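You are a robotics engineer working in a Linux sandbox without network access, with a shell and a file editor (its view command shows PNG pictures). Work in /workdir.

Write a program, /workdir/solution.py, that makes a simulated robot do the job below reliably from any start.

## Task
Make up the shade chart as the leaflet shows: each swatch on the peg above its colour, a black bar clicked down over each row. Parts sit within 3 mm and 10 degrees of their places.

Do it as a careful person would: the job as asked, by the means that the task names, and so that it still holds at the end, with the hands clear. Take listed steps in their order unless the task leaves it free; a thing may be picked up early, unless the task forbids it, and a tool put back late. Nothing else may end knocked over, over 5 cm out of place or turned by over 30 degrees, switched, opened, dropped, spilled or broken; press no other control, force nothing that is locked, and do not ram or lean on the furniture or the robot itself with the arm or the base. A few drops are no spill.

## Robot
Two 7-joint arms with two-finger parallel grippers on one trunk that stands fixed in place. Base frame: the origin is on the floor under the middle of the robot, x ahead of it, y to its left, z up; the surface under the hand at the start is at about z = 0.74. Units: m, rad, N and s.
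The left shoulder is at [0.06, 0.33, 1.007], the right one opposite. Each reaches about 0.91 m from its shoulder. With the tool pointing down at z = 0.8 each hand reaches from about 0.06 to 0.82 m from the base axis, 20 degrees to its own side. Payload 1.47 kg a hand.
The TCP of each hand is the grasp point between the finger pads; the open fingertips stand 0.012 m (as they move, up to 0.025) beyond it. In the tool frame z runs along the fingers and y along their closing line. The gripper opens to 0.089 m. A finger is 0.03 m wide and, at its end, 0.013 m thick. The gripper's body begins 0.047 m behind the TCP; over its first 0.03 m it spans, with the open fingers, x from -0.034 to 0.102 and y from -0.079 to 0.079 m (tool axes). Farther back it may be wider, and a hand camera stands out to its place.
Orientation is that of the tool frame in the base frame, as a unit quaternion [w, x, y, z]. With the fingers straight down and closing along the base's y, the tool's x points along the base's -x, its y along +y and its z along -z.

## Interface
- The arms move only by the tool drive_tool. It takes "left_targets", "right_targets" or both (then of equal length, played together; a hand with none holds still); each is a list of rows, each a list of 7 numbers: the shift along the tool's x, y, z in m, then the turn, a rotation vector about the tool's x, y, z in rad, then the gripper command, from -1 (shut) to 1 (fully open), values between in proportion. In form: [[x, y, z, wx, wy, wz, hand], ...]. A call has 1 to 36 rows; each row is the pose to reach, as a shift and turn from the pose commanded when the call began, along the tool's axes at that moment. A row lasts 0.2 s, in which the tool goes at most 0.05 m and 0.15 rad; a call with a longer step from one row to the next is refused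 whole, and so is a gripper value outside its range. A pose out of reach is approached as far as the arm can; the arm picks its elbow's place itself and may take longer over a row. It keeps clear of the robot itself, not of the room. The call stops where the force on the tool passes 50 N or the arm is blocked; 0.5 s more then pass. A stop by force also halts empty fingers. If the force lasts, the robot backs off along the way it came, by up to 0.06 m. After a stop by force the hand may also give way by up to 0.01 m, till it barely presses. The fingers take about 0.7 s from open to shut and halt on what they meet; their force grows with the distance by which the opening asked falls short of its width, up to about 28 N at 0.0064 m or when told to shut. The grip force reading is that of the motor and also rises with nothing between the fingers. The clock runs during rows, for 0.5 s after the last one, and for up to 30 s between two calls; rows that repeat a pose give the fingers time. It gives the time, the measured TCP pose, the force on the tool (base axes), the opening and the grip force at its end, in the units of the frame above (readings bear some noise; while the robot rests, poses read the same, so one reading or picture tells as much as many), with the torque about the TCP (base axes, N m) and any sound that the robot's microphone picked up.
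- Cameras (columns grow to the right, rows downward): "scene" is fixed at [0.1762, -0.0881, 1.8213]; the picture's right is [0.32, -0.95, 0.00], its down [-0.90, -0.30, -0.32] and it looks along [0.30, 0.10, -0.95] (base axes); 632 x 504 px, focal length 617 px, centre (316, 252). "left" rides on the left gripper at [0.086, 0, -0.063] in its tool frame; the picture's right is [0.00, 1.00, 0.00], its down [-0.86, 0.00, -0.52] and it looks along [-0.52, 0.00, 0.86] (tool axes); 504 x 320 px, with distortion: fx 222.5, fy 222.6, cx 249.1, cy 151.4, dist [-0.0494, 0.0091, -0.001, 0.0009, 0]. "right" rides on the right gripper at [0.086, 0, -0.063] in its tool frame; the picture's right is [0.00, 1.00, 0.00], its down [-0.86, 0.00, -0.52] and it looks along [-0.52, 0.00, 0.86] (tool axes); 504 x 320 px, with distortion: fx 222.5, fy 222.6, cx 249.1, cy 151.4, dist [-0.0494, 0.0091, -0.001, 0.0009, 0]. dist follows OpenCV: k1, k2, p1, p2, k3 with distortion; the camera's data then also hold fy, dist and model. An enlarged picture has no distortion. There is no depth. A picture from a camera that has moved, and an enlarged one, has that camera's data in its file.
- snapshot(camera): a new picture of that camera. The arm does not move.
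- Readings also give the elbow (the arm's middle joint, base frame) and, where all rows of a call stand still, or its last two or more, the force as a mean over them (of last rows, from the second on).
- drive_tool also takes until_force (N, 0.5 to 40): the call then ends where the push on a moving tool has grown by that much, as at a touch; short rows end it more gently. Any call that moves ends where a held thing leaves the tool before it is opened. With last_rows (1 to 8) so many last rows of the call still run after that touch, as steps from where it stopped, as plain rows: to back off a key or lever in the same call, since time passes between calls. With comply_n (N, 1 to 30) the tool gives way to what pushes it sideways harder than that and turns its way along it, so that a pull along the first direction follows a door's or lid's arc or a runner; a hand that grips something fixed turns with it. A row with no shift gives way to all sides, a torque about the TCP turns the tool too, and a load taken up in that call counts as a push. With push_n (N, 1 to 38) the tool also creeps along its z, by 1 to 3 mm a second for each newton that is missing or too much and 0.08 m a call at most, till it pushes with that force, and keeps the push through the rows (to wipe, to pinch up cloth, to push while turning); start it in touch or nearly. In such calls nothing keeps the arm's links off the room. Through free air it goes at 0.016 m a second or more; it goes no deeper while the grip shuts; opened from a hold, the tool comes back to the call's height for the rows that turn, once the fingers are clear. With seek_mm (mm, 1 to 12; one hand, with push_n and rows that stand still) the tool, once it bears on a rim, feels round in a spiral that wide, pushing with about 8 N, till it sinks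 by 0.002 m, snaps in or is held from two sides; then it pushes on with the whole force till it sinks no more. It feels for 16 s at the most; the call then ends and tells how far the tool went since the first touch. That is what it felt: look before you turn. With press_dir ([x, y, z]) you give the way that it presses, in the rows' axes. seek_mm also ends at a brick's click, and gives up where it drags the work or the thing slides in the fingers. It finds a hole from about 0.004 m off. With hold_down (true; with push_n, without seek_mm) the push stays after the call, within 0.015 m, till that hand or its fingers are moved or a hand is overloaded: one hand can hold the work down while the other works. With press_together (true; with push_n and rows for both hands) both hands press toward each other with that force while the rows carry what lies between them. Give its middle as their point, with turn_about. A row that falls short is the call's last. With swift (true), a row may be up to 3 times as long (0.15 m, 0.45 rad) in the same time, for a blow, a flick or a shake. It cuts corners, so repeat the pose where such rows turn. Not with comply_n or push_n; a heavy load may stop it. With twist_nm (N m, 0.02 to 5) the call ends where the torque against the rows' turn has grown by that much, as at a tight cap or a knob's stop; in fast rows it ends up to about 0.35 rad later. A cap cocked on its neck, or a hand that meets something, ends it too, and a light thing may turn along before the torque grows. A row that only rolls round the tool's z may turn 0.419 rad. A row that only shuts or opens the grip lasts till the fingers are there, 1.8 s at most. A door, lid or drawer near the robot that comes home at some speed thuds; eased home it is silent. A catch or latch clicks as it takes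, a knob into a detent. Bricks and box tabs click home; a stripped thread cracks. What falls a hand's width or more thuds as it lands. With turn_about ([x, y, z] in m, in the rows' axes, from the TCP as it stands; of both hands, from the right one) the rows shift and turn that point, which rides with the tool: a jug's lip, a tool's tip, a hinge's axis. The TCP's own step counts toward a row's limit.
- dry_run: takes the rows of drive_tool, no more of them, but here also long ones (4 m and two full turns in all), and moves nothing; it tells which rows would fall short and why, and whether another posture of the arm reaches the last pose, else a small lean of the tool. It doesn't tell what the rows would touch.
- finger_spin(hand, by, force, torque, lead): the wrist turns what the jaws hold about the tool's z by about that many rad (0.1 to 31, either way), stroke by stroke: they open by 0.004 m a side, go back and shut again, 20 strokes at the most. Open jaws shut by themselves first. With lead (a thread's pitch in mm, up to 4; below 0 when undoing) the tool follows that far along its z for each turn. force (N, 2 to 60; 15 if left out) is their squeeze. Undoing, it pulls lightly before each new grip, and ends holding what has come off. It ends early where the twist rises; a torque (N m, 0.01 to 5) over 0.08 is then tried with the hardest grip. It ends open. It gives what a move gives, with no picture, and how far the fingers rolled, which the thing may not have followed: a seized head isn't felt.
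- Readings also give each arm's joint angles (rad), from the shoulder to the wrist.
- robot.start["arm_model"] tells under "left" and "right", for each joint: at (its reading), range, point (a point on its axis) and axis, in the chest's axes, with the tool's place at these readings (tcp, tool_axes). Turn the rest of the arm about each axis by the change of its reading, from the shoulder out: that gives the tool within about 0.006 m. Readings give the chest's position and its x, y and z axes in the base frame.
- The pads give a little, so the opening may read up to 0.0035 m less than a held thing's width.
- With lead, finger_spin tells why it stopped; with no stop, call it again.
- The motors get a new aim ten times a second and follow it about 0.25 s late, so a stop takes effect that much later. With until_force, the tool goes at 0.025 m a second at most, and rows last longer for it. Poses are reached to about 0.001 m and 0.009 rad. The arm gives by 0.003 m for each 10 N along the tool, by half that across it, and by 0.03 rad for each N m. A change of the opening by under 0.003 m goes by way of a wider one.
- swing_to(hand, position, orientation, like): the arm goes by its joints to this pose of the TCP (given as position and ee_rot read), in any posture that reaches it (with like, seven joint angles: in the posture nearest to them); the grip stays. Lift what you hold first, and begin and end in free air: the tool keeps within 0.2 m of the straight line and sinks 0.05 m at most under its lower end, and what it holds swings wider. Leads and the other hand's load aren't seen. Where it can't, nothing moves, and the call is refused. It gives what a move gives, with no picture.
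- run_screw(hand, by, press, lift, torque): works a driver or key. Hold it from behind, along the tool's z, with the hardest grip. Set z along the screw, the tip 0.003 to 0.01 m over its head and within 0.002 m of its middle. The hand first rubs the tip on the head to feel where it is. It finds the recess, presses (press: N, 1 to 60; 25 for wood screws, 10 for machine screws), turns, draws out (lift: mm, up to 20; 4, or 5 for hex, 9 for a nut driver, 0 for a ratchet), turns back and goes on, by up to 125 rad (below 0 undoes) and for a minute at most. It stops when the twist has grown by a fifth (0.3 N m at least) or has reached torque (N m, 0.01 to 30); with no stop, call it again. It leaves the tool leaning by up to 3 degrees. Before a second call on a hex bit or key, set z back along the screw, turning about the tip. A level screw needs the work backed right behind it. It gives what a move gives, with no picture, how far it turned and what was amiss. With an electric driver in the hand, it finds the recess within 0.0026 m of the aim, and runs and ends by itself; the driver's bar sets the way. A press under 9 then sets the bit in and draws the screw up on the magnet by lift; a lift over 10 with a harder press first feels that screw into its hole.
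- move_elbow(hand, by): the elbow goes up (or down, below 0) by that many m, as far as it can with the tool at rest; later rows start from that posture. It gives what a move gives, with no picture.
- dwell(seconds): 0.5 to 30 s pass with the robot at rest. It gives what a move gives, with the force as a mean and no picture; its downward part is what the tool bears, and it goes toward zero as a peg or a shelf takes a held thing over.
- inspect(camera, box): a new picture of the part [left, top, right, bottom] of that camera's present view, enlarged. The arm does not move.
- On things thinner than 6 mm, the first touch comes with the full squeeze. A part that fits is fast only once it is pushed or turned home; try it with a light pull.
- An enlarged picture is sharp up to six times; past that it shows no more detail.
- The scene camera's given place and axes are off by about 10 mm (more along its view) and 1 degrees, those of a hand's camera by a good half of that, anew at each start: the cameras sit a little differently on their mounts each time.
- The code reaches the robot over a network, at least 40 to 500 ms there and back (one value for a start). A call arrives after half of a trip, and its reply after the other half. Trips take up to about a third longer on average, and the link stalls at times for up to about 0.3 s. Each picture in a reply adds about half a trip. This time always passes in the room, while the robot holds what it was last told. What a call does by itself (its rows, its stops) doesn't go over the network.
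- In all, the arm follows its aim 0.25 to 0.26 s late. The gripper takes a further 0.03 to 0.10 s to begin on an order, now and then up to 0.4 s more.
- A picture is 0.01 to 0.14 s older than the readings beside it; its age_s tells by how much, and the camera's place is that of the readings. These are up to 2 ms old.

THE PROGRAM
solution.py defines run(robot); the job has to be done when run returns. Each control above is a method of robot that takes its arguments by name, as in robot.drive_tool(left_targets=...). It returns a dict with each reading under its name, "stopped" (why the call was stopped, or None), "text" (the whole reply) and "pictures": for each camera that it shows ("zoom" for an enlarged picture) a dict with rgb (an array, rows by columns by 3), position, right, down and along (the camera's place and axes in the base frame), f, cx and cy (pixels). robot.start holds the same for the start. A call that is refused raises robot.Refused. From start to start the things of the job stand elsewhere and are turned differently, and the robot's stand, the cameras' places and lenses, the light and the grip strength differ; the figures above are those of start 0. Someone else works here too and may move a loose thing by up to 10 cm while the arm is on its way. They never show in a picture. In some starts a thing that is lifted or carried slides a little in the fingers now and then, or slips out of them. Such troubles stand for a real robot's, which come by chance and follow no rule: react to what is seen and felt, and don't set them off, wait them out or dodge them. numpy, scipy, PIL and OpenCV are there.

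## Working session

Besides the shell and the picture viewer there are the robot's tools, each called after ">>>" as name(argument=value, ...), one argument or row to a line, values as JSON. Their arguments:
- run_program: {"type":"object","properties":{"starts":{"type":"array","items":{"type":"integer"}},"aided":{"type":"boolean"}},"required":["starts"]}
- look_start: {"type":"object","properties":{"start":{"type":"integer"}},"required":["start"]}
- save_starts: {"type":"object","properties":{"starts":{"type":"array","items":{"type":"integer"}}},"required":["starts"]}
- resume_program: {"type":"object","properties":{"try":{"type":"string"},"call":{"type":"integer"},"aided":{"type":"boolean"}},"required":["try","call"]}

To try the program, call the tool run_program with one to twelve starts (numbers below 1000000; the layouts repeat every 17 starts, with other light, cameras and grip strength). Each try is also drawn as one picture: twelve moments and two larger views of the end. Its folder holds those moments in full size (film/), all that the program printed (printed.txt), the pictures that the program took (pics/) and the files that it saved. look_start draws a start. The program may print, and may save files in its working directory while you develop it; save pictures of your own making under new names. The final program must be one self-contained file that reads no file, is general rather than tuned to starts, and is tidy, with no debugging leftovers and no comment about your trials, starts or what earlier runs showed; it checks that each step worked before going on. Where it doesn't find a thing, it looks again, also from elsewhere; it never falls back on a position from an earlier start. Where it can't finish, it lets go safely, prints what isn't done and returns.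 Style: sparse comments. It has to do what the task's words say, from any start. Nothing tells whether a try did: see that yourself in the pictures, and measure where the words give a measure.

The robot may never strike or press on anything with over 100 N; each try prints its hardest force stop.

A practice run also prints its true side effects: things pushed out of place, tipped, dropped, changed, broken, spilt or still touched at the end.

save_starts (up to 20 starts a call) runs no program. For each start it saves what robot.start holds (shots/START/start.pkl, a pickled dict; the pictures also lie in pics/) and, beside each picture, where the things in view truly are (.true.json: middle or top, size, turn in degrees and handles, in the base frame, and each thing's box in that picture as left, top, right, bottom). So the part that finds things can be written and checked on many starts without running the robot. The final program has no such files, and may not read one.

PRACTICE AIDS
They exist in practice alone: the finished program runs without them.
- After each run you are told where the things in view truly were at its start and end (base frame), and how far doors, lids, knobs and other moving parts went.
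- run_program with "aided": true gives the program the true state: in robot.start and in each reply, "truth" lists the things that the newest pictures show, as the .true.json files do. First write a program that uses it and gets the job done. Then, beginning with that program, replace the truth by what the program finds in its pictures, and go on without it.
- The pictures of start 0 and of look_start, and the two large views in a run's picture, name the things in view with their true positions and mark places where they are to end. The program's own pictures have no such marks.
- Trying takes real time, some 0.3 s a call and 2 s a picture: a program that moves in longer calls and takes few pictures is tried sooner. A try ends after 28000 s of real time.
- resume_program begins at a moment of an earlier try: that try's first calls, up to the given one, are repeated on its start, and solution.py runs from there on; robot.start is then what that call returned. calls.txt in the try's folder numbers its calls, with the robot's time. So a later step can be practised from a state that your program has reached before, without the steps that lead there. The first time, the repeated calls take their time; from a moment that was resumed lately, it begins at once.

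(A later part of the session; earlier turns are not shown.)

```bash
cd /workdir && cat src/p0_head.py src/p1_picture.py src/p2_board.py src/p3_fit.py
```

```text
"""Make up the shade chart: swatches onto their pegs row by row, then a bar clicked down over each row."""
import contextlib
import itertools

import cv2
import numpy as np
from scipy.ndimage import gaussian_filter1d
from scipy.optimize import linear_sum_assignment
from scipy.spatial import ConvexHull
from scipy.spatial.distance import cdist
from scipy.spatial.transform import Rotation

# Board frame: origin in the middle of the sheet, x up the page, y to its left.
ROWS = (0.104, 0.018, -0.068)
COLUMNS = (0.069, 0.023, -0.023, -0.069)
PEGS = np.array([(x, y, 0.0) for x in ROWS for y in COLUMNS])
DOTS = PEGS - (0.035, 0, 0)
LABELS = np.vstack([PEGS - (0.064, 0, 0), [(0.130, y, 0) for y in (0.055, 0.0, -0.055)]])
DOT = (0.0167, 0.0107)
SHEET = (0.145, 0.120)
BOARD = (0.149, 0.124, 0.014)
PEG_TOP, POST_Y, POST_SHOULDER, POST_TOP = 0.010, 0.106, 0.012, 0.0235
# Swatch frame: origin under the middle of the tab, the tuft along -x. Bar frame: under its middle, x along it.
TAB = (0.010, 0.008, 0.012)
SLOT = (0.005, 0.0025)
TUFT = ((-0.010, -0.0215, -0.0383, -0.0504, -0.0565), (0.0063, 0.0106, 0.0134, 0.0101, 0.0046),
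        (0.005, 0.005, 0.0046, 0.0028, 0.0005))
BAR = (0.115, 0.007, 0.009)
HOLE = 0.0035
# Leaflet frame: origin in the middle of its foot, x to its back.
LEAFLET_WIDTH, LEAFLET_LENGTH, LEAFLET_LEAN = 0.42, 0.297, np.radians(60)
TABLE, WALL_GAP = 0.74, 0.025
# Tool frame.
FULL_OPEN, TIP, PAD, FINGER, FINGER_LINK = 0.089, 0.025, 0.015, 0.011, 0.055
CAMERA, CAMERA_TILT = np.array([0.086, 0, -0.063]), 0.544
TOOL_DOWN = np.diag([-1.0, 1.0, -1.0, 1.0])
NO_LOAD = np.zeros((0, 4))
ANY, LIGHTER, DARKER = (0, 0, 0), (1 / 3,) * 3, (-1 / 3,) * 3

inv = np.linalg.inv
norm = np.linalg.norm


class Trouble(Exception):
    """A step did not work out; the caller may try it another way."""


class NoWay(Trouble):
    """The arm cannot get to where it is wanted."""


class Lost(Trouble):
    """A part is not where it was thought to be."""


def pose(x=0.0, y=0.0, z=0.0, yaw=0.0, pitch=0.0, roll=0.0):
    x, y, z, yaw, pitch, roll = np.broadcast_arrays(x, y, z, yaw, pitch, roll)
    T = np.zeros(x.shape + (4, 4))
    angles = np.stack([yaw, pitch, roll], -1).reshape(-1, 3)
    T[..., :3, :3] = Rotation.from_euler('ZYX', angles).as_matrix().reshape(x.shape + (3, 3))
    T[..., :, 3] = np.stack([x, y, z, np.ones(x.shape)], -1)
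    return T


def apply(T, points):
    points = np.asarray(points, float)
    if points.ndim == 1:
        return T[..., :3, :3] @ points + T[..., :3, 3]
    return points @ np.swapaxes(T[..., :3, :3], -1, -2) + T[..., None, :3, 3]


def raised(T, height):
    return pose(z=height) @ T


def heading(T):
    return np.arctan2(T[..., 1, 0], T[..., 0, 0])


def difference(A, B):
    """Distance and angle between two poses."""
    return norm(A[:3, 3] - B[:3, 3]), Rotation.from_matrix(A[:3, :3].T @ B[:3, :3]).magnitude()


def grid(*axes):
    return np.array(list(itertools.product(*axes)), float)


def score(finding):
    return finding[1]


class Picture:
    """A picture with its camera; mount is the camera's shift and turn from its nominal place."""

    def __init__(self, data, mount=(0,) * 6):
        self.data = data
        self.log = np.log(data['rgb'].astype(np.float32) + 8)
        self.remount(mount)

    def remount(self, mount):
        axes = np.array([self.data[k] for k in ('right', 'down', 'along')]).T
        self.origin = self.data['position'] + axes @ mount[:3]
        self.axes = axes @ Rotation.from_rotvec(mount[3:]).as_matrix()
        return self

    def project(self, points):
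        d, c = (points - self.origin) @ self.axes, self.data
        depth = np.maximum(d[..., 2], 1e-3)
        x, y = np.clip(d[..., 0] / depth, -1.6, 1.6), np.clip(d[..., 1] / depth, -1.6, 1.6)
        if c.get('dist') is not None:
            k1, k2, p1, p2, k3 = c['dist']
            r = x * x + y * y
            x, y = x * k + 2 * p1 * x * y + p2 * (r + 2 * x * x), y * k + p1 * (r + 2 * y * y) + 2 * p2 * x * y
        return np.stack([x * c['f'] + c['cx'] - 0.5, y * c.get('fy', c['f']) + c['cy'] - 0.5], -1)

    def sample(self, points):
        """Log colours at points in the room; NaN outside the picture."""
        uv = self.project(points).astype(np.float32)
        flat = uv.reshape(-1, uv.shape[-2], 2)
        colours = cv2.remap(self.log, flat, None, cv2.INTER_LINEAR, borderValue=(np.nan,) * 3)
        return colours.reshape(uv.shape[:-1] + (3,))

    def hide(self, points):
        """Blank out what a convex body covers."""
        cv2.fillConvexPoly(self.log, cv2.convexHull(self.project(points).round().astype(np.int32)), (np.nan,) * 3)

    def plan(self, frame, half_x, half_y, step):
        """The frame's xy plane seen from above, its x along the columns and its y along the rows."""
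        nx, ny = round(half_x / step), round(half_y / step)
        x, y = np.meshgrid(np.arange(-nx, nx + 1) * step, np.arange(-ny, ny + 1) * step)
        return self.sample(apply(frame, np.stack([x, y, 0 * x], -1)))

    def pixel(self, point):
        """The size of a pixel at a point."""
        return max((point - self.origin) @ self.axes[:, 2], 0.01) / self.data['f']


def blur(image, sigma):
    """Gaussian blur that ignores NaN."""
    seen = np.isfinite(image).astype(np.float32)
    total = cv2.GaussianBlur(np.nan_to_num(image).astype(np.float32), (0, 0), sigma)
    return total / np.maximum(cv2.GaussianBlur(seen, (0, 0), sigma), 1e-3)


def turned(template, angle):
    middle = (template.shape[1] - 1) / 2, (template.shape[0] - 1) / 2
    return cv2.warpAffine(template, cv2.getRotationMatrix2D(middle, -np.degrees(angle), 1), template.shape[1::-1])


def correlate(image, template):
    return cv2.filter2D(image, -1, template, borderType=cv2.BORDER_CONSTANT)


def best_turn(respond, angles):
    """For each pixel the best response over the angles, and that angle."""
    best = respond(angles[0])
    which = np.full(best.shape, angles[0])
    for angle in angles[1:]:
        response = respond(angle)
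        which[response > best] = angle
        best = np.maximum(best, response)
    return best, which


def peaks(response, radius, least):
    top = (response >= cv2.dilate(response, np.ones((2 * radius + 1,) * 2))) & (response > least)
    return sorted(zip(*np.nonzero(top)), key=lambda at: -response[at])


def at_pixel(frame, shape, step, row, column, yaw):
    return frame @ pose((column - shape[1] // 2) * step, (row - shape[0] // 2) * step, 0, yaw)


def board_print(step, half_x, half_y):
    """How dark the board is from above: rim, dots, pegs and lettering."""
    nx, ny = round(half_x / step), round(half_y / step)
    x, y = np.meshgrid(np.arange(-nx, nx + 1) * step, np.arange(-ny, ny + 1) * step)
    dark = np.where((abs(x) > SHEET[0]) | (abs(y) > SHEET[1]), 0.3, 0.0)
    dark[(dark > 0) & (abs(x) < BOARD[0] + 0.001) & (abs(y) < BOARD[1] + 0.001)] = 1
    for dot, peg in zip(DOTS, PEGS):
        radius = np.hypot((x - dot[0]) / DOT[0], (y - dot[1]) / DOT[1])
        dark += np.clip((1 - radius) * 0.013 / step + 0.5, 0, 1)
        dark += (abs(x - peg[0]) < 0.006) & (abs(y - peg[1]) < 0.004)
    for label in LABELS:
        dark += 0.3 * ((abs(x - label[0]) < 0.004) & (abs(y - label[1]) < 0.02))
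    return dark.astype(np.float32)


def board_guesses(picture, near, reach, turn):
    """The poses within a reach and a turn of a pose at which the picture looks most like the board, with their scores."""
    step, margin = 0.003, 50
    frame = pose(*near[:3, 3])
    dark = -picture.plan(frame, reach + margin * step, reach + margin * step, step).min(-1)
    relief = np.nan_to_num(np.tanh((dark - blur(dark, 4)) / 0.3))
    model = board_print(step, 0.21, 0.21)
    model = blur(model, 0.8) - blur(model, 4)
    best, yaw = best_turn(lambda a: correlate(relief, turned(model, a))[margin:-margin, margin:-margin],
                          heading(near) + np.arange(-turn, turn, 0.05))
    return [(at_pixel(frame, best.shape, step, *at, yaw[at]), best[at]) for at in peaks(best, 5, -np.inf)[:4]]


def find_board(picture, model, near, reach, turn):
    """The print repeats itself, so several guesses are fitted and the best is kept."""
    doubt = (0.003, 0.003, 0.005, 0.02, 0.008, 0.008)
    return max((fit([picture], model, loose(T), doubt, 0.003) for T, _ in board_guesses(picture, near, reach, turn)), key=score)


def board_model(swatches=(), bars=()):
    """The edges that the board shows with swatches on these pegs and bars over these rows."""
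    parts = [edge(rectangle(*SHEET, 0), 0.005, LIGHTER)]
    for k in range(len(PEGS)):
        if k not in swatches:
            parts.append(edge(ring(DOTS[k], *DOT, 20), 0.005, DARKER))
        elif k // len(COLUMNS) not in bars:
            parts.append(edge(PEGS[k] + rectangle(*SLOT, TAB[2]), 0.005, DARKER))
    shape = np.vstack(parts)
    return lambda eye: shape


def edge(corners, spacing, tint=ANY, weight=1.0, normal=(0, 0, 1)):
    """Samples along a polyline that runs anticlockwise round a face: place, outward direction, tint and weight.

    The tint is the direction in colour in which the face differs from what is beside it.
    """
    rows = []
    for a, b in itertools.pairwise(np.array(corners, float)):
        out = np.cross(b - a, normal)
        n = max(1, round(norm(out) / spacing))
        rows += [[*(a + (b - a) * (k + 0.5) / n), *out / norm(out), *tint, weight * norm(out) / n] for k in range(n)]
    return np.array(rows)


def rectangle(half_x, half_y, z):
    return [(half_x, -half_y, z), (half_x, half_y, z), (-half_x, half_y, z), (-half_x, -half_y, z), (half_x, -half_y, z)]


def ring(middle, half_x, half_y, corners):
    turn = np.linspace(0, 2 * np.pi, corners + 1)
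    return np.c_[half_x * np.cos(turn), half_y * np.sin(turn), 0 * turn] + middle


def silhouette(points, eye, spacing, tint=ANY, weight=1.0):
    """Samples along the outline of a convex body as seen from eye."""
    view = eye - points.mean(0)
    view /= norm(view)
    right = np.cross((0.6, 0.8, 0), view)
    rays = points - eye
    hull = ConvexHull(np.c_[rays @ right, rays @ np.cross(view, right)] / -(rays @ view)[:, None]).vertices
    return edge(points[[*hull, hull[0]]], spacing, tint, weight, view)


def contrast(step, shape):
    tint = shape[:, 6:9]
    return np.where(tint.any(1), (step * tint).sum(-1), norm(step, axis=-1) / 1.7)


def edge_score(picture, shape, poses, gap=0.0):
    """For each pose, how clearly the picture shows the shape's edges there (up to 1)."""
    across = shape[:, 3:6] * max(gap, 1.1 * picture.pixel(np.reshape(poses, (-1, 4, 4))[0, :3, 3]))
    step = picture.sample(apply(poses, shape[:, :3] - across)) - picture.sample(apply(poses, shape[:, :3] + across))
    strength = np.nan_to_num(contrast(step, shape))
    return strength / (abs(strength) + 0.15) @ shape[:, 9] / shape[:, 9].sum()


def search(pictures, model, place, spread, gap, rounds=6, samples=200):
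    """The arguments of place(), within about spread of zero, that lay the model best on the pictures' edges."""
    random = np.random.default_rng(0)
    spread = np.array(spread, float)
    best, scatter = np.zeros(len(spread)), np.diag(spread ** 2)
    for k in range(rounds):
        trials = np.vstack([best, random.multivariate_normal(best, scatter, samples * (1 if k else 4))])
        trials = np.clip(trials, -3 * spread, 3 * spread)
        poses = place(*trials.T)
        scores = np.mean([edge_score(p, model(apply(inv(poses[0]), p.origin)), poses, gap * 0.7 ** k) for p in pictures], 0)
        top = trials[np.argsort(0.002 * ((trials / spread) ** 2).sum(1) - scores)[:samples // 12]]
        best = top[0]
        scatter = (top - best).T @ (top - best) / len(top) + np.diag((0.15 * 0.7 ** k * spread) ** 2)
    return best, scores.max()


class Sighting:
    """The pixels at which a picture shows the edges of a model that lies near a pose."""

    def __init__(self, picture, model, T, reach):
        shape = model(apply(inv(T), picture.origin))
        offsets = np.linspace(-1.5, 1.5, 37)[:, None, None] * max(reach, 3 * picture.pixel(T[:3, 3]))
        points = apply(T, shape[:, :3] + offsets * shape[:, 3:6])
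        colours = picture.sample(points)
        seen = np.isfinite(colours).all((0, 2))
        self.picture, self.expected = picture, shape[seen, 9].sum()
        self.coverage = self.expected / shape[:, 9].sum()
        colours = np.exp(np.nan_to_num(colours))
        slope = contrast(-gaussian_filter1d(colours / colours.mean(0), 2.5, axis=0, order=1), shape)
        best = 6 + slope[6:-6].argmax(0)
        index = np.arange(len(shape))
        before, peak, after = (slope[best + k, index] for k in (-1, 0, 1))
        found = seen & (peak > 0.006) & (peak > before) & (peak > after)
        shift = (before - after)[found] / (2 * (before - 2 * peak + after)[found])
        near, far = (picture.project(points[best + k, index])[found] for k in (0, 1))
        self.pixels = near + shift[:, None] * (far - near)
        self.points = shape[found, :3]
        along = picture.project(apply(T, self.points + 1e-4 * np.cross(shape[found, 3:6], apply(inv(T), picture.origin) - self.points)))
        along -= picture.project(apply(T, self.points))
        self.normals = along[:, ::-1] * (1, -1) / norm(along, axis=1)[:, None]
        self.weights = shape[found, 9]

    def misses(self, T):
        """How far the model at a pose is from each edge, in units of the blur and the model's own error."""
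        unit = 0.35 + 0.00015 / self.picture.pixel(T[:3, 3])
        return ((self.picture.project(apply(T, self.points)) - self.pixels) * self.normals).sum(1) / unit

    def agreement(self, T):
        return self.weights @ (abs(self.misses(T)) < 2) / max(self.expected, 1e-6)


def adjust(misses, x, spread, softness=(4, 2, 1, 1, 1)):
    """Robust least squares, with a pull toward zero."""
    spread = np.array(spread, float)
    for scale in softness:
        miss = misses(x)
        slopes = np.array([(misses(x + 0.01 * step) - miss) / 0.01 for step in np.diag(spread)])
        weighted = slopes / (1 + (miss / scale) ** 2)
        x = x - spread * np.linalg.solve(weighted @ slopes.T + 2 * np.eye(len(x)), weighted @ miss + 2 * x / spread)
    return x


def fit(pictures, model, place, spread, gap):
    """The pose, of those that place() gives, at which the pictures show the model, and the share of its edges found."""
    x, _ = search(pictures, model, place, spread, gap)
    for reach in (0.0012, 0.0006):
        sightings = [Sighting(picture, model, place(*x), reach) for picture in pictures]
        x = adjust(lambda x: np.concatenate([s.misses(place(*x)) for s in sightings]), x, spread)
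    T = place(*x)
    return T, sum(s.agreement(T) * s.coverage for s in sightings) / max(sum(s.coverage for s in sightings), 0.3)


def lying(T):
    """The poses of a thing that is shifted and turned on its level."""
    return lambda x, y, yaw: T @ pose(x, y, 0, yaw)


def loose(T):
    return lambda *shift: T @ pose(*shift)
```

```bash
cd /workdir && cat src/p4_room.py src/p5_parts.py src/p5z_grips.py src/p6_body.py
```

```text
def find_leaflet(pictures, board, table):
    """The leaflet stands somewhere beyond the board and is brighter than what is round it."""
    top = LEAFLET_LENGTH * np.array([np.cos(LEAFLET_LEAN), 0, np.sin(LEAFLET_LEAN)])
    side = np.array([0, LEAFLET_WIDTH / 2, 0])
    face = (-np.sin(LEAFLET_LEAN), 0, np.cos(LEAFLET_LEAN))
    shape = edge([side, -side, top - side, top + side, side], 0.025, (0.5, 0.3, 0.2), normal=face)
    trials = grid(np.arange(0.14, 0.40, 0.012), np.arange(-0.3, 0.3, 0.02), np.arange(-0.45, 0.46, 0.06))
    trials[:, :2] += board[:2, 3]
    scores = sum(edge_score(p, shape, pose(*trials.T[:2], table, trials[:, 2]), 0.012) for p in pictures)
    found = []
    for x, y, yaw in trials[np.argsort(-scores)[:6]]:
        place = lying(pose(x, y, table, yaw))
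        shift, quality = search(pictures, lambda eye: shape, place, (0.01, 0.02, 0.04), 0.012, rounds=3, samples=120)
        found.append((place(*shift), quality))
    return max(found, key=score)


def find_wall(pictures, board, table):
    """The y of the wall beside the table: there the colour changes sharply along a straight line."""
    xs, ys = board[0, 3] + np.arange(-0.15, 0.3, 0.015), np.arange(0.40, 0.80, 0.002)
    points = grid(xs, ys, [table]).reshape(len(xs), len(ys), 3)
    steps = []
    for picture in pictures:
        colour = picture.sample(points)
        steps.append(colour[:, :-6, 0] - colour[:, 6:, 0])
    strength = np.nan_to_num(np.tanh(np.vstack(steps) / 0.3)).mean(0)
    return ys[3 + strength.argmax()] + WALL_GAP, strength.max()


def box(half_x, half_y, height):
    return grid((-half_x, half_x), (-half_y, half_y), (0, height))


TUFT_POINTS = np.array([(x, width * np.cos(a), 0.0047 + depth * np.sin(a))
                        for x, width, depth in zip(*TUFT) for a in np.linspace(0, 2 * np.pi, 12, endpoint=False)])
TAB_TOP = np.vstack([edge(rectangle(*TAB), 0.002), edge(rectangle(*SLOT, TAB[2]), 0.0013, ANY, 1.5)])


def swatch_model(eye):
    tuft = silhouette(TUFT_POINTS, eye, 0.003, ANY, 0.6)
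    return np.vstack([TAB_TOP, tuft[tuft[:, 0] < -0.016]])


def swatch_guesses(picture, centre, half):
    """Poses near a point at which the picture shows a dark slot in a tab with something like a tuft beside it."""
    step = 0.0013
    frame = pose(*centre)
    tops = picture.plan(raised(frame, TAB[2]), half, half, step).mean(-1)
    tops = np.nan_to_num(tops - np.nanmedian(tops))
    colours = picture.plan(raised(frame, 0.005), half, half, step)
    ground = cv2.medianBlur(np.uint8(40 * np.nan_to_num(colours, nan=np.nanmedian(colours))), 51) / 40
    grain = np.sqrt(blur(((colours - blur(colours, 1)) ** 2).mean(-1), 1.5))
    odd = np.nan_to_num(np.tanh(norm(colours - ground, axis=-1) / 0.6 + grain / 0.15)).astype(np.float32)

    x, y = np.meshgrid(*[np.arange(-50, 51) * step] * 2)
    along, across = abs(y) < SLOT[1] - step / 2, abs(x) < SLOT[0] - step / 2
    slot = along & across
    tab = (abs(x) < TAB[0] - step / 2) & (abs(y) < TAB[1] - step / 2)
    sides = [tab & side for side in (along & (x > SLOT[0]), along & (x < -SLOT[0]), across & (y > SLOT[1]), across & (y < -SLOT[1]))]
    sides = [np.float32(side / side.sum() - slot / slot.sum())[39:-39, 39:-39] for side in sides]
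    tuft = (np.interp(-x, -np.array(TUFT[0]), TUFT[1], right=-1) > abs(y)) & (x < -0.015)
    around = (cv2.dilate(np.uint8(tuft), np.ones((11, 11))) > 0) & ~tuft & (x < -0.02)
    tuft = np.float32(tuft / tuft.sum() - 0.5 * around / around.sum())

    def respond(angle):
        framed = np.min([correlate(tops, turned(side, angle)) for side in sides], 0)
        return np.clip(framed, 0, 0.7) * correlate(odd, turned(tuft, angle))

    best, yaw = best_turn(respond, np.radians(np.arange(0, 360, 15.0)))
    return [at_pixel(frame, best.shape, step, *at, yaw[at]) for at in peaks(best, 8, 0.12)[:30]]


def tuft_colour(picture, T):
    """The tuft's colour against the white of its tab."""
    tuft = picture.sample(apply(T, grid(np.linspace(-0.044, -0.02, 12), np.linspace(-0.005, 0.005, 9), [0.008])))
    tab = picture.sample(apply(T, grid(np.linspace(-0.008, 0.008, 9), (-0.006, -0.0045, 0.0045, 0.006), [TAB[2]])))
    return np.median(tuft, 0) - np.median(tab, 0)


def dot_colours(pictures, board):
    """Each dot's colour against the white of the sheet."""
    inside = DOTS[:, None] + grid((-0.007, 0, 0.007), (-0.004, 0, 0.004), [0])
    beside = DOTS[:, None] + grid((-0.008, 0, 0.008), (-0.017, 0.017), [0])
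    return np.nanmedian([np.median(p.sample(apply(board, inside)), 1) - np.median(p.sample(apply(board, beside)), 1) for p in pictures], 0)


def find_swatches(picture, centre, half, possible):
    """Pose, quality and colour of the swatches that lie wholly in the picture, at places that are possible."""
    found = []
    for guess in swatch_guesses(picture, centre, half):
        if possible(guess) and not any(overlap(guess, T) for T, quality, _ in found if quality > 0.8):
            T, quality = fit([picture], swatch_model, lying(guess), (0.0015, 0.0015, 0.1), 0.0015)
            colour = tuft_colour(picture, T)
            if quality > 0.7 and np.isfinite(colour).all():
                found.append((T, quality, colour))
    return found


def overlap(A, B):
    spine = grid((0, -0.012, -0.024, -0.036, -0.046), [0], [0])
    return cdist(apply(A, spine), apply(B, spine)).min() < 0.011


BAR_DOUBT = (0.0015, 0.001, 0.001, 0.006, 0.01, 0.005)
BAR_TOP = edge(rectangle(*BAR), 0.002)
BAR_TOP = np.vstack([BAR_TOP[(abs(BAR_TOP[:, 0]) > BAR[0] - 1e-4) | (np.arange(len(BAR_TOP)) % 3 == 0)]]
                    + [edge(ring((x, 0, BAR[2]), HOLE, HOLE, 12), 0.002) for x in (-POST_Y, POST_Y)])


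def bar_model(eye):
    """The top may gleam and the shadow be as dark as the bar, so the edges may have any tint."""
    foot = silhouette(box(*BAR), eye, 0.006, ANY, 0.15)
    return np.vstack([BAR_TOP, foot[foot[:, 2] < 0.001]])


def bar_guesses(picture, centre, half):
    """Poses near a point at which the picture shows a dark stripe of a bar's size."""
    step = 0.003
    frame = raised(pose(*centre), 0.006)
    light = picture.plan(raised(frame, BAR[2] / 2), half, half, step).max(-1)
    valley = cv2.morphologyEx(np.nan_to_num(light), cv2.MORPH_BLACKHAT, np.ones((11, 11)))
    dark = np.where(np.isfinite(light), np.tanh(valley / 0.4), 0).astype(np.float32)
    x, y = np.meshgrid(*[np.arange(-46, 47) * step] * 2)
    bar = (abs(x) < BAR[0]) & (abs(y) < BAR[1])
    beside = (abs(x) < BAR[0]) & (abs(y) > 0.011) & (abs(y) < 0.019)
    beyond = (abs(x) > BAR[0] + 0.002) & (abs(x) < BAR[0] + 0.015) & (abs(y) < BAR[1])
    model = np.float32(bar / bar.sum() - 0.8 * beside / beside.sum() - 0.2 * beyond / beyond.sum())
    best, yaw = best_turn(lambda a: correlate(dark, turned(model, a)), np.radians(np.arange(0, 180, 2.0)))
    return [at_pixel(frame, best.shape, step, *at, yaw[at]) for at in peaks(best, 5, 0.35)[:6]]


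def trace_bar(pictures, guess):
    """The pose near a guess at which all pictures together best show a bar's long edges, and then its ends."""
    xs, ys, zs = np.linspace(-0.08, 0.08, 5), np.arange(-0.026, 0.026, 0.001), np.arange(0, 0.031, 0.002)
    level = pose(*guess[:2, 3], TABLE, heading(guess))
    shapes = [bar_model(apply(inv(guess), picture.origin)) for picture in pictures]
    poses = level @ pose(*grid(xs, ys, zs).T)
    volume = sum(edge_score(p, shape[abs(shape[:, 0]) < 0.02], poses) for p, shape in zip(pictures, shapes))
    volume = np.pad(volume.reshape(len(xs), len(ys), len(zs)), ((0, 0), (8, 8), (8, 8)))
    y, z, swerve, climb = np.mgrid[:len(ys), :len(zs), -6:7, -6:7].reshape(4, -1)
    along = np.linspace(-1, 1, len(xs))[:, None]
    lines = volume[np.arange(len(xs))[:, None], np.int32(8.5 + y + along * swerve), np.int32(8.5 + z + along * climb)]
    k = np.where(z >= abs(climb), lines.sum(0), 0).argmax()
    line = level @ pose(0, ys[y[k]], zs[z[k]], swerve[k] * 0.001 / xs[-1], -climb[k] * 0.002 / xs[-1])
    poses = line @ pose(np.arange(-0.09, 0.09, 0.0007))
    ends = sum(edge_score(p, shape[abs(shape[:, 0]) > 0.1], poses) for p, shape in zip(pictures, shapes))
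    return poses[ends.argmax()]


def find_bars(pictures, centre, half, possible):
    """Pose and quality of the bars near a point, the clearest first."""
    found = []
    for guess in (g for picture in pictures for g in bar_guesses(picture, centre, half)):
        if possible(guess) and not any(in_line(guess, T, 0.008) for T, quality in found if quality > 0.6):
            found.append(fit(pictures, bar_model, loose(trace_bar(pictures, guess)), BAR_DOUBT, 0.0015))
    found = sorted(((T, quality) for T, quality in found if quality > 0.5 and possible(T)), key=score, reverse=True)
    return [f for k, f in enumerate(found) if not any(in_line(f[0], T, 0.016) for T, _ in found[:k])]


def in_line(A, B, within):
    x, y, _ = apply(inv(A), B[:3, 3])
    return abs(x) < 0.15 and abs(y) < within and abs(A[:3, 0] @ B[:3, 0]) > 0.99


SWATCH_POINTS = np.vstack([TUFT_POINTS, box(*TAB), edge(rectangle(*TAB), 0.005)[:, :3]])
BAR_POINTS = edge(rectangle(*BAR), 0.008)[:, :3]
BOARD_POINTS = np.vstack([edge(rectangle(*BOARD[:2], 0), 0.008)[:, :3], PEGS + (0, 0, PEG_TOP),
                          grid(ROWS, (-POST_Y, POST_Y), (POST_SHOULDER, POST_TOP))])
SWATCH_BULK = np.array([(0, 0, 0.008, 0.008), (-0.045, 0, 0.008, 0.01)])
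BAR_BULK = grid(np.linspace(-0.11, 0.11, 5), [0], [0.007], [0.008])


def fingertip(opening):
    """How far the fingers end beyond the TCP."""
    return TIP - FINGER_LINK + np.sqrt(FINGER_LINK ** 2 - np.maximum(opening / 2 - 0.009, 0) ** 2)


def hand_poses(x, y, yaw, lean, clearance, width=0.0):
    """Tool poses that bring the fingertips to a place, so high over its level; leaning puts the camera on top."""
    tip = fingertip(width)
    ahead = -tip * np.sin(lean) + PAD * np.clip(lean / 0.7, -1, 1) * np.cos(lean)
    height = clearance + tip * np.cos(lean) + PAD * abs(np.sin(lean))
    return pose(x, y, height, yaw) @ pose(-ahead, pitch=lean) @ TOOL_DOWN


class Grips:
    """Ways to take hold of a thing: the tool's poses in its frame, the widths gripped, and what speaks against each."""

    def __init__(self, poses, widths, penalties, exact):
        self.poses, self.widths, self.penalties, self.exact = poses, widths + 0 * penalties, penalties, exact

    @classmethod
    def on_tab(cls):
        yaw, lean = grid((0, np.pi), (-0.3, -0.15, 0, 0.2, 0.4, 0.6, 0.8, 0.95)).T
        return cls(hand_poses(0, 0, yaw, lean, 0.002), 2 * TAB[1], 0.8 * abs(lean) + 0.05 * yaw, True)

    @classmethod
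    def anyhow(cls):
        """Grips that are good enough to shift a swatch."""
        x, yaw, lean = grid((0, -0.034), np.radians(np.arange(0, 360, 15)), (-0.25, 0, 0.35, 0.7, 0.95)).T
        points = apply(inv(pose(x, yaw=yaw)), SWATCH_POINTS)
        across = np.where(abs(points[..., 0]) < PAD, points[..., 1], np.nan)
        low, high = np.nanmin(across, 1), np.nanmax(across, 1)
        poses = pose(x, yaw=yaw) @ hand_poses(0, (low + high) / 2, 0, lean, 0.001, high - low)
        return cls(poses, high - low, 0.5 * abs(lean) + 1.5 * abs(np.sin(yaw)) - 15 * x, False)

    @classmethod
    def on_bar(cls):
        """Off its middle, so that the hand's camera sees one of the holes."""
        x, yaw, lean = grid((-0.04, -0.075), (0, np.pi), (-0.2, 0, 0.25, 0.5, 0.8)).T
        return cls(pose(yaw=yaw) @ hand_poses(x, 0, 0, lean, 0.0015), 2 * BAR[1], abs(lean) - 30 * (x + 0.04), True)

    def crowding(self, T, obstacles):
        """How much other things are in the way of the fingers."""
        x, y, z = np.moveaxis(apply(inv(T @ self.poses), obstacles), -1, 0)
        reach = self.widths[:, None] / 2 + FINGER + 0.004
        return 300 * np.maximum(0.005 - np.max([abs(x) - PAD, abs(y) - reach, z - TIP], 0).min(1), 0)


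def approach(T):
    """For tool poses at the work: the pose from which the hand comes down, and the pose itself."""
    return np.stack([raised(T @ pose(z=-0.035), 0.035), T], -3)


def revolve(axis, angles):
    K, a = np.cross(np.eye(3), axis), angles[:, None, None]
    return np.eye(3) + np.sin(a) * K + (1 - np.cos(a)) * (K @ K)


class Linkage:
    """The kinematics and the bulk of one arm, for many postures at once."""

    # Spheres in the tool frame: x, y, z, radius.
    HAND = np.array([(x, y, z, 0.022) for x in (-0.014, 0.014) for y in (-0.058, 0, 0.058) for z in (-0.067, -0.11)]
                    + [(0.086, 0, -0.065, 0.024), (0.05, 0, -0.075, 0.025), (0, 0, -0.15, 0.048),
                       (0, 0.02, -0.025, 0.022), (0, -0.02, -0.025, 0.022)])
    TIPS = np.array([(x, y, 0.019, 0.006) for x in (-0.011, 0.011) for y in (-0.018, 0.018)])

    def __init__(self, start, side):
        model = start['arm_model'][side]
        self.outward = 1 if side == 'left' else -1
        self.at, limits = np.array(model['at']), np.array(model['range'])
        self.points = np.array(model['point']) + start['chest position']
        self.axes = np.array(model['axis']) / norm(model['axis'], axis=1)[:, None]
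        self.tool = pose(*(np.array(model['tcp']) + start['chest position']))
        self.tool[:3, :3] = Rotation.from_matrix(np.transpose(model['tool_axes'])).as_matrix()
        self.shoulder = self.points[0]
        self.low = np.maximum(limits[:, 0] + 0.12, (-9, -9, -9, 0.62, -9, 0.33, -9))
        self.high = np.minimum(limits[:, 1] - 0.12, (9, 9, 9, 2.85, 9, 2.1, 9))

    def forward(self, q):
        T = np.tile(np.eye(4), (len(q), 1, 1))
        points, axes = [], []
        for i in range(7):
            points.append(apply(T, self.points[i]))
            axes.append(T[:, :3, :3] @ self.axes[i])
            T[:, :3, :3] = T[:, :3, :3] @ revolve(self.axes[i], q[:, i] - self.at[i])
            T[:, :3, 3] = points[-1] - T[:, :3, :3] @ self.points[i]
        return T @ self.tool, np.stack(points, 1), np.stack(axes, 1)

    def guess(self, targets, swivel):
        reach = apply(targets, (0, 0, -0.247)) - self.shoulder
        q = np.tile([0, 0.5, 0, 1.6, 0, 1.0, 0], (len(targets), 1))
        q[:, 2] = 2 * swivel * self.axes[0, 2]
        q[:, 0] = np.arctan2(reach[:, 1], reach[:, 0]) * self.axes[0, 2] - q[:, 2]
        tool, _, axes = self.forward(q)
        D = inv(tool) @ targets
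        q[:, 6] = np.arctan2(D[:, 1, 0] - D[:, 0, 1], D[:, 0, 0] + D[:, 1, 1]) * (axes[:, 6] * tool[:, :3, 2]).sum(1)
        return q

    def solve(self, targets, swivel, q=None):
        """Postures that reach the targets with the elbow swivelled to the right by so much, and which of them do."""
        q = self.guess(targets, swivel) if q is None else q.copy()
        todo = np.arange(len(q))
        for _ in range(20):
            tool, points, axes = self.forward(q[todo])
            turn = Rotation.from_matrix(targets[todo, :3, :3] @ np.swapaxes(tool[:, :3, :3], 1, 2)).as_rotvec()
            error = np.c_[targets[todo, :3, 3] - tool[:, :3, 3], 0.3 * turn, 0.3 * (swivel[todo] - axes[:, 3, 2])]
            sway = np.cross(axes, axes[:, 3:4])[..., 2:] * (np.arange(7) < 3)[:, None]
            J = np.concatenate([np.cross(axes, tool[:, None, :3, 3] - points), 0.3 * axes, 0.3 * sway], 2)
            step = np.linalg.solve(J @ np.swapaxes(J, 1, 2) + 2e-5 * np.eye(7), J @ error[..., None])[..., 0]
            q[todo] += step / np.maximum(1, abs(step).max(1, keepdims=True) / 0.5)
            q[:, [3, 5]] = np.maximum(q[:, [3, 5]], self.low[[3, 5]] + 1e-3)
            todo = todo[norm(error, axis=1) > 3e-4]
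            if not len(todo):
                break
        twisted = np.cos(q[:, 2]) < 0
        q[twisted, :3] = q[twisted, :3] * (1, -1, 1) + (np.pi, 0, np.pi)
        q = (q + np.pi) % (2 * np.pi) - np.pi
        good = ((q > self.low) & (q < self.high)).all(1)
        good[todo] = False
        return q, good

    def spheres(self, q):
        """The tool's poses, and middles and radii of spheres that cover column, upper arm, forearm and hand."""
        tool, points, axes = self.forward(q)
        shoulder, elbow, wrist, out = points[:, 1], points[:, 3], points[:, 5], self.outward * axes
        links = [shoulder - (0, 0, 0.16), shoulder - (0, 0, 0.08), shoulder, (shoulder + points[:, 2]) / 2, points[:, 2],
                 elbow + 0.085 * out[:, 3], elbow + 0.02 * out[:, 3], 0.65 * elbow + 0.35 * wrist,
                 0.3 * elbow + 0.7 * wrist + 0.06 * out[:, 5], wrist + 0.072 * out[:, 5], wrist, points[:, 6]]
        middles = np.concatenate([np.stack(links, 1), apply(tool, self.HAND[:, :3])], 1)
        return tool, middles, np.r_[np.full(len(links), 0.05), self.HAND[:, 3]]


class Room:
    """What the arms have to keep clear of."""

    def __init__(self, table, wall, board, leaflet):
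        self.table, self.wall, self.board, self.leaflet = table, wall, board, leaflet

    def upright_gaps(self, middles, radii):
        x, y, z = np.moveaxis(apply(inv(self.leaflet), middles), -1, 0)
        sine, cosine = np.sin(LEAFLET_LEAN), np.cos(LEAFLET_LEAN)
        leaflet = np.max([z * cosine - x * sine, abs(y) - LEAFLET_WIDTH / 2, z - LEAFLET_LENGTH * sine], 0)
        behind = self.leaflet[0, 3] + 0.22 - middles[..., 0]
        return (np.stack([self.wall - middles[..., 1], leaflet, behind], 1) - radii).min(-1)

    def height(self, middles, radii):
        """Above the table, or above the posts where the board is."""
        x, y, _ = np.moveaxis(apply(inv(self.board), middles), -1, 0)
        outside = np.maximum(abs(x) - BOARD[0], abs(y) - BOARD[1]) - radii
        return (middles[..., 2] - radii - self.table - np.clip(BOARD[2] + PEG_TOP - outside, 0, BOARD[2] + PEG_TOP)).min(-1)
```

```bash
cd /workdir && cat src/p7_plan.py src/p8_arm.py
```

```text
class Planner:
    """Finds postures for one arm and ways between them."""

    SWIVELS = (0.3, 0.1, 0.55)
    MARGINS = np.array([0.012, 0.02, 0.02, 0.04, 0.04, 0.008, 0.03])

    def __init__(self, start, side, room):
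        self.linkage, self.room = Linkage(start, side), room
        self.q = np.array(start[side + '_joint angles'])
        self.other, self.random = None, np.random.default_rng(0)

    def gaps(self, q, load):
        """Room to spare toward wall, leaflet, back wall, the arm itself and the other, under the hand and under its load."""
        tool, middles, radii = self.linkage.spheres(q)
        _, others, other_radii = self.other.linkage.spheres(self.other.q[None])
        apart = (cdist(middles.reshape(-1, 3), others[0]) - other_radii).min(1).reshape(len(q), -1) - radii
        folded = norm(middles[:, 9:, None] - middles[:, None, :4], axis=-1).min(2) - radii[9:] - radii[0]
        load = np.vstack([Linkage.TIPS, load])
        ends = apply(tool, load[:, :3])
        upright = self.room.upright_gaps(np.concatenate([middles, ends], 1), np.r_[radii, load[:, 3]])
        return tool, np.c_[upright, folded.min(1), apart.min(1), self.room.height(middles, radii), self.room.height(ends, load[:, 3])] - self.MARGINS

    def postures(self, chains, load=NO_LOAD, alone=False):
        """For each chain of tool poses the best posture at its first pose, and its cost (infinite if there is none)."""
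        swivel = np.repeat(self.SWIVELS, len(chains))
        chains = np.concatenate([chains] * len(self.SWIVELS))
        first, good = self.linkage.solve(chains[:, 0], swivel)
        cost = np.where(good, 0.3 * abs(swivel - self.SWIVELS[0]), np.inf)
        for k in range(chains.shape[1]):
            live = np.flatnonzero(np.isfinite(cost))
            if not len(live):
                break
            q, good = self.linkage.solve(chains[live, k], swivel[live], first[live])
            gaps = self.gaps(q, load)[1]
            upright = gaps[:, :4 if alone else 5].min(1)
            good &= (upright > 0) & (gaps[:, 5] > 0) & (abs(q - first[live])[:, 4:].max(1) < 1)
            strain = np.maximum([15 * (0.03 - upright), 0.55 - q[:, 5], 0.9 - q[:, 3], 0.6 * (abs(q[:, 4]) - 1.6)], 0).sum(0)
            cost[live] += np.where(good, strain / chains.shape[1], np.inf)
        cost = cost.reshape(len(self.SWIVELS), -1)
        return first.reshape(*cost.shape, 7)[cost.argmin(0), np.arange(cost.shape[1])], cost.min(0)

    def swings(self, starts, ends, load, least):
        """The lengths of straight swings in joint space; infinite where one is not clear or strays."""
        along = np.linspace(0, 1, 20)[:, None]
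        tool, gaps = self.gaps((starts[:, None] + along * (ends - starts)[:, None]).reshape(-1, 7), load)
        path = tool[:, :3, 3].reshape(len(starts), -1, 3)
        stray = norm(path - path[:, :1] - along * (path[:, -1:] - path[:, :1]), axis=-1).max(1)
        sink = path[:, [0, -1], 2].min(1) - path[..., 2].min(1)
        clear = (gaps >= least).reshape(len(starts), -1).all(1) & (stray < 0.15) & (sink < 0.035)
        return np.where(clear, norm(np.diff(path, axis=1) * (1, 1, 2), axis=-1).sum(1) + 0.05 * norm(ends - starts, axis=1), np.inf)

    def route(self, start, goal, load, direct=True):
        """The postures to swing through on the way to the goal, or None."""
        least = np.minimum(self.gaps(np.array([start, goal]), load)[1].min(0) - 0.004, 0)
        if direct and np.isfinite(self.swings(start[None], goal[None], load, least)[0]):
            return [goal]
        for spread in (0.08, 0.2, 0.4):
            share = np.repeat(self.random.uniform(0.1, 0.9, (150, 2)), (6, 1), axis=1)
            vias = start + share * (goal - start) + self.random.normal(0, spread, (150, 7))
            vias = np.clip(vias, self.linkage.low, self.linkage.high)
            vias = vias[(self.gaps(vias, load)[1] > 0.005).all(1)]
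            if len(vias):
                length = sum(self.swings(vias, np.tile(end, (len(vias), 1)), load, least) for end in (start, goal))
                if np.isfinite(length.min()):
                    return [vias[length.argmin()], goal]
        return None


def twist(T):
    return np.r_[T[:3, 3], Rotation.from_matrix(T[:3, :3]).as_rotvec()]


class Arm(Planner):
    """One arm with its hand and camera."""

    def __init__(self, robot, side, room):
        super().__init__(robot.start, side, room)
        self.robot, self.side = robot, side
        self.read(robot.start)
        self.lens, self.lens_tool, self.aim = Picture(robot.start['pictures'][side]), self.T, self.T
        self.mount, self.width, self.parked = np.zeros(6), FULL_OPEN, False
        self.held, self.bulk, self.heard = None, NO_LOAD, ''

    @property
    def load(self):
        return NO_LOAD if self.held is None else np.c_[apply(self.held, self.bulk[:, :3]), self.bulk[:, 3]]

    def read(self, reply):
        w, *xyz = reply[self.side + '_ee_rot']
        self.T = pose(*reply[self.side + '_position'])
        self.T[:3, :3] = Rotation.from_quat([*xyz, w]).as_matrix()
        self.q = np.array(reply[self.side + '_joint angles'])
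        self.opening, self.force = reply[self.side + '_opening'], np.array(reply[self.side + '_contact_force'])

    def command(self, control, target, **arguments):
        """Send a move; tell whether something stopped it."""
        try:
            reply = control(**arguments)
        except self.robot.Refused as refusal:
            raise NoWay(f'the {self.side} arm was refused a move: {refusal}') from refusal
        self.read(reply)
        self.aim, self.parked = self.T if reply['stopped'] else target, False
        self.heard += ''.join(line for line in reply['text'].splitlines() if line.startswith('heard'))
        if self.held is not None and self.opening < 0.006:
            self.held = None
            raise Lost('it slipped out of the fingers')
        return bool(reply['stopped'])

    def slide(self, target, **options):
        """A straight move of the tool; it makes up for most of the last move's error."""
        row = twist(inv(self.T) @ target) - 0.3 * twist(inv(self.T) @ self.aim)
        n = int(min(36, 1 + max(norm(row[:3]) / 0.025, norm(row[3:]) / 0.12)))
        rows = [[*(row * k / n).tolist(), 2 * self.width / FULL_OPEN - 1] for k in range(1, n + 1)]
        return self.command(self.robot.drive_tool, target, **{self.side + '_targets': rows}, **options)

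    def grip(self, width):
        self.width = min(float(width), FULL_OPEN)
        self.command(self.robot.drive_tool, self.aim, **{self.side + '_targets': [[0.0] * 6 + [2 * self.width / FULL_OPEN - 1]]})

    def descend(self, target, heights, force):
        """Step down toward a pose until the hand meets that force; tell how far above the pose it then is."""
        for height in heights:
            if self.slide(raised(target, height), until_force=force) or self.force[2] > force:
                break
        return self.T[2, 3] - target[2, 3]

    def rise(self):
        """Straight up, and back along the fingers, until the hand is over everything on the table."""
        if self.gaps(self.q[None], self.load)[1][0, -1] < 0.01:
            start = self.T
            self.slide(raised(start, 0.02))
            self.slide(approach(start)[0])

    def release(self, play):
        width, self.held = self.opening + play, None
        self.grip(width)
        self.rise()

    def swing(self, q):
        target = self.linkage.forward(q[None])[0][0]
        *xyz, w = Rotation.from_matrix(target[:3, :3]).as_quat().tolist()
        if self.command(self.robot.swing_to, target, hand=self.side, position=target[:3, 3].tolist(),
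                        orientation=[w, *xyz], like=q.tolist()):
            raise Trouble(f'the {self.side} arm was stopped on its way')

    def detour(self, goal):
        """A way to a posture by way of one high over the table."""
        middle = self.room.board[:3, 3] + (-0.05, 0.15 * self.linkage.outward, 0)
        stops, cost = self.postures(self.lookouts(middle, 0.28)[0][:, None], self.load)
        for k in np.argsort(cost + abs(stops - (self.q + goal) / 2).max(1))[:4]:
            legs = self.route(self.q, stops[k], self.load), self.route(stops[k], goal, self.load)
            if np.isfinite(cost[k]) and all(legs):
                return legs[0] + legs[1]
        raise NoWay(f'the {self.side} arm finds no way')

    def travel(self, goal):
        """Swing to a posture; where a swing is refused, try another way."""
        for attempt in range(3):
            way = self.route(self.q, goal, self.load, direct=attempt == 0) or self.detour(goal)
            with contextlib.suppress(NoWay):
                for q in way:
                    self.swing(q)
                return
        raise NoWay(f'the {self.side} arm is refused every way')

    def go(self, chains, penalty=0.0):
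        """Go to the first pose of the best of these chains of poses, and tell which that is."""
        self.rise()
        q, cost = self.postures(chains, self.load)
        cost += penalty + 0.06 * abs(q - self.q).max(1)
        for k in np.argsort(cost)[:min(5, np.isfinite(cost).sum())]:
            with contextlib.suppress(NoWay):
                self.travel(q[k])
                return k
        raise NoWay(f'the {self.side} arm cannot get there')

    def park(self):
        if not self.parked:
            yaws = np.linspace(-np.pi, np.pi, 12, endpoint=False)
            x, y = (0.33, 0.30) if self.side == 'left' else (0.36, -0.46)
            self.go((pose(x, y, self.room.table + 0.24, yaws) @ TOOL_DOWN)[:, None])
            self.parked = True

    def take_turn(self):
        """Get the other arm out of the way, and the fingers out of the camera's view."""
        self.other.park()
        if self.held is None and self.width < FULL_OPEN:
            self.rise()
            self.grip(FULL_OPEN)

    def lookouts(self, point, distance):
        """Tool poses from which the camera faces a point, and how slanted each view is."""
        yaw, lean, aside = grid(np.linspace(-np.pi, np.pi, 12, endpoint=False), (-0.2, 0.1, 0.4, 0.7), (0.1, 0.3)).T
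        T = pose(*point, yaw, lean) @ TOOL_DOWN
        sight = np.stack([-np.sin(CAMERA_TILT - aside), 0 * yaw, np.cos(CAMERA_TILT - aside)], -1)
        return T @ pose(*(-distance * sight - CAMERA).T), abs(CAMERA_TILT - aside - lean)

    def look(self, points=None):
        """A picture from the hand's camera, enlarged to these points of the room if any are given."""
        if points is None:
            picture = Picture(self.robot.snapshot(camera=self.side)['pictures'][self.side], self.mount)
        else:
            picture = Picture(self.robot.inspect(camera=self.side, box=self.window(points))['pictures']['zoom'], self.mount)
        finger = np.vstack([grid((-PAD, PAD), (0, 0.013), [0]), grid((-PAD, PAD), (0, 0.022), [-0.055])])
        for side in (1, -1):
            picture.hide(apply(self.T, (finger + (0, self.opening / 2, fingertip(self.opening))) * (1, side, 1)))
        return picture

    def window(self, points):
        pixels = self.lens.remount(self.mount).project(apply(self.lens_tool @ inv(self.T), points))
        size = np.array(self.lens.log.shape[1::-1])
        pixels = np.clip(pixels, 0, size)
        half = size / 2 * np.clip(1.2 * (np.ptp(pixels, axis=0) / size).max(), 0.2, 1)
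        middle = np.clip((pixels.min(0) + pixels.max(0)) / 2, half, size - half)
        return np.r_[middle - half, middle + half].round().astype(int).tolist()

    def views(self, point, distances, half=None):
        """Pictures of a place: the first from straight above, the others from directions as different as can be."""
        self.take_turn()
        pictures, taken = [], []
        for distance in distances:
            poses, slant = self.lookouts(point, distance)
            places, axes = apply(poses, CAMERA) - point, poses[:, :3, :3].reshape(-1, 9)
            traits = np.c_[2 * places / distance, axes]
            taken.append(traits[self.go(poses[:, None], -cdist(traits, taken).min(1) if taken else slant)])
            pictures.append(self.look(None if half is None else point + grid((-half, half), (-half, half), [0])))
        return pictures
```

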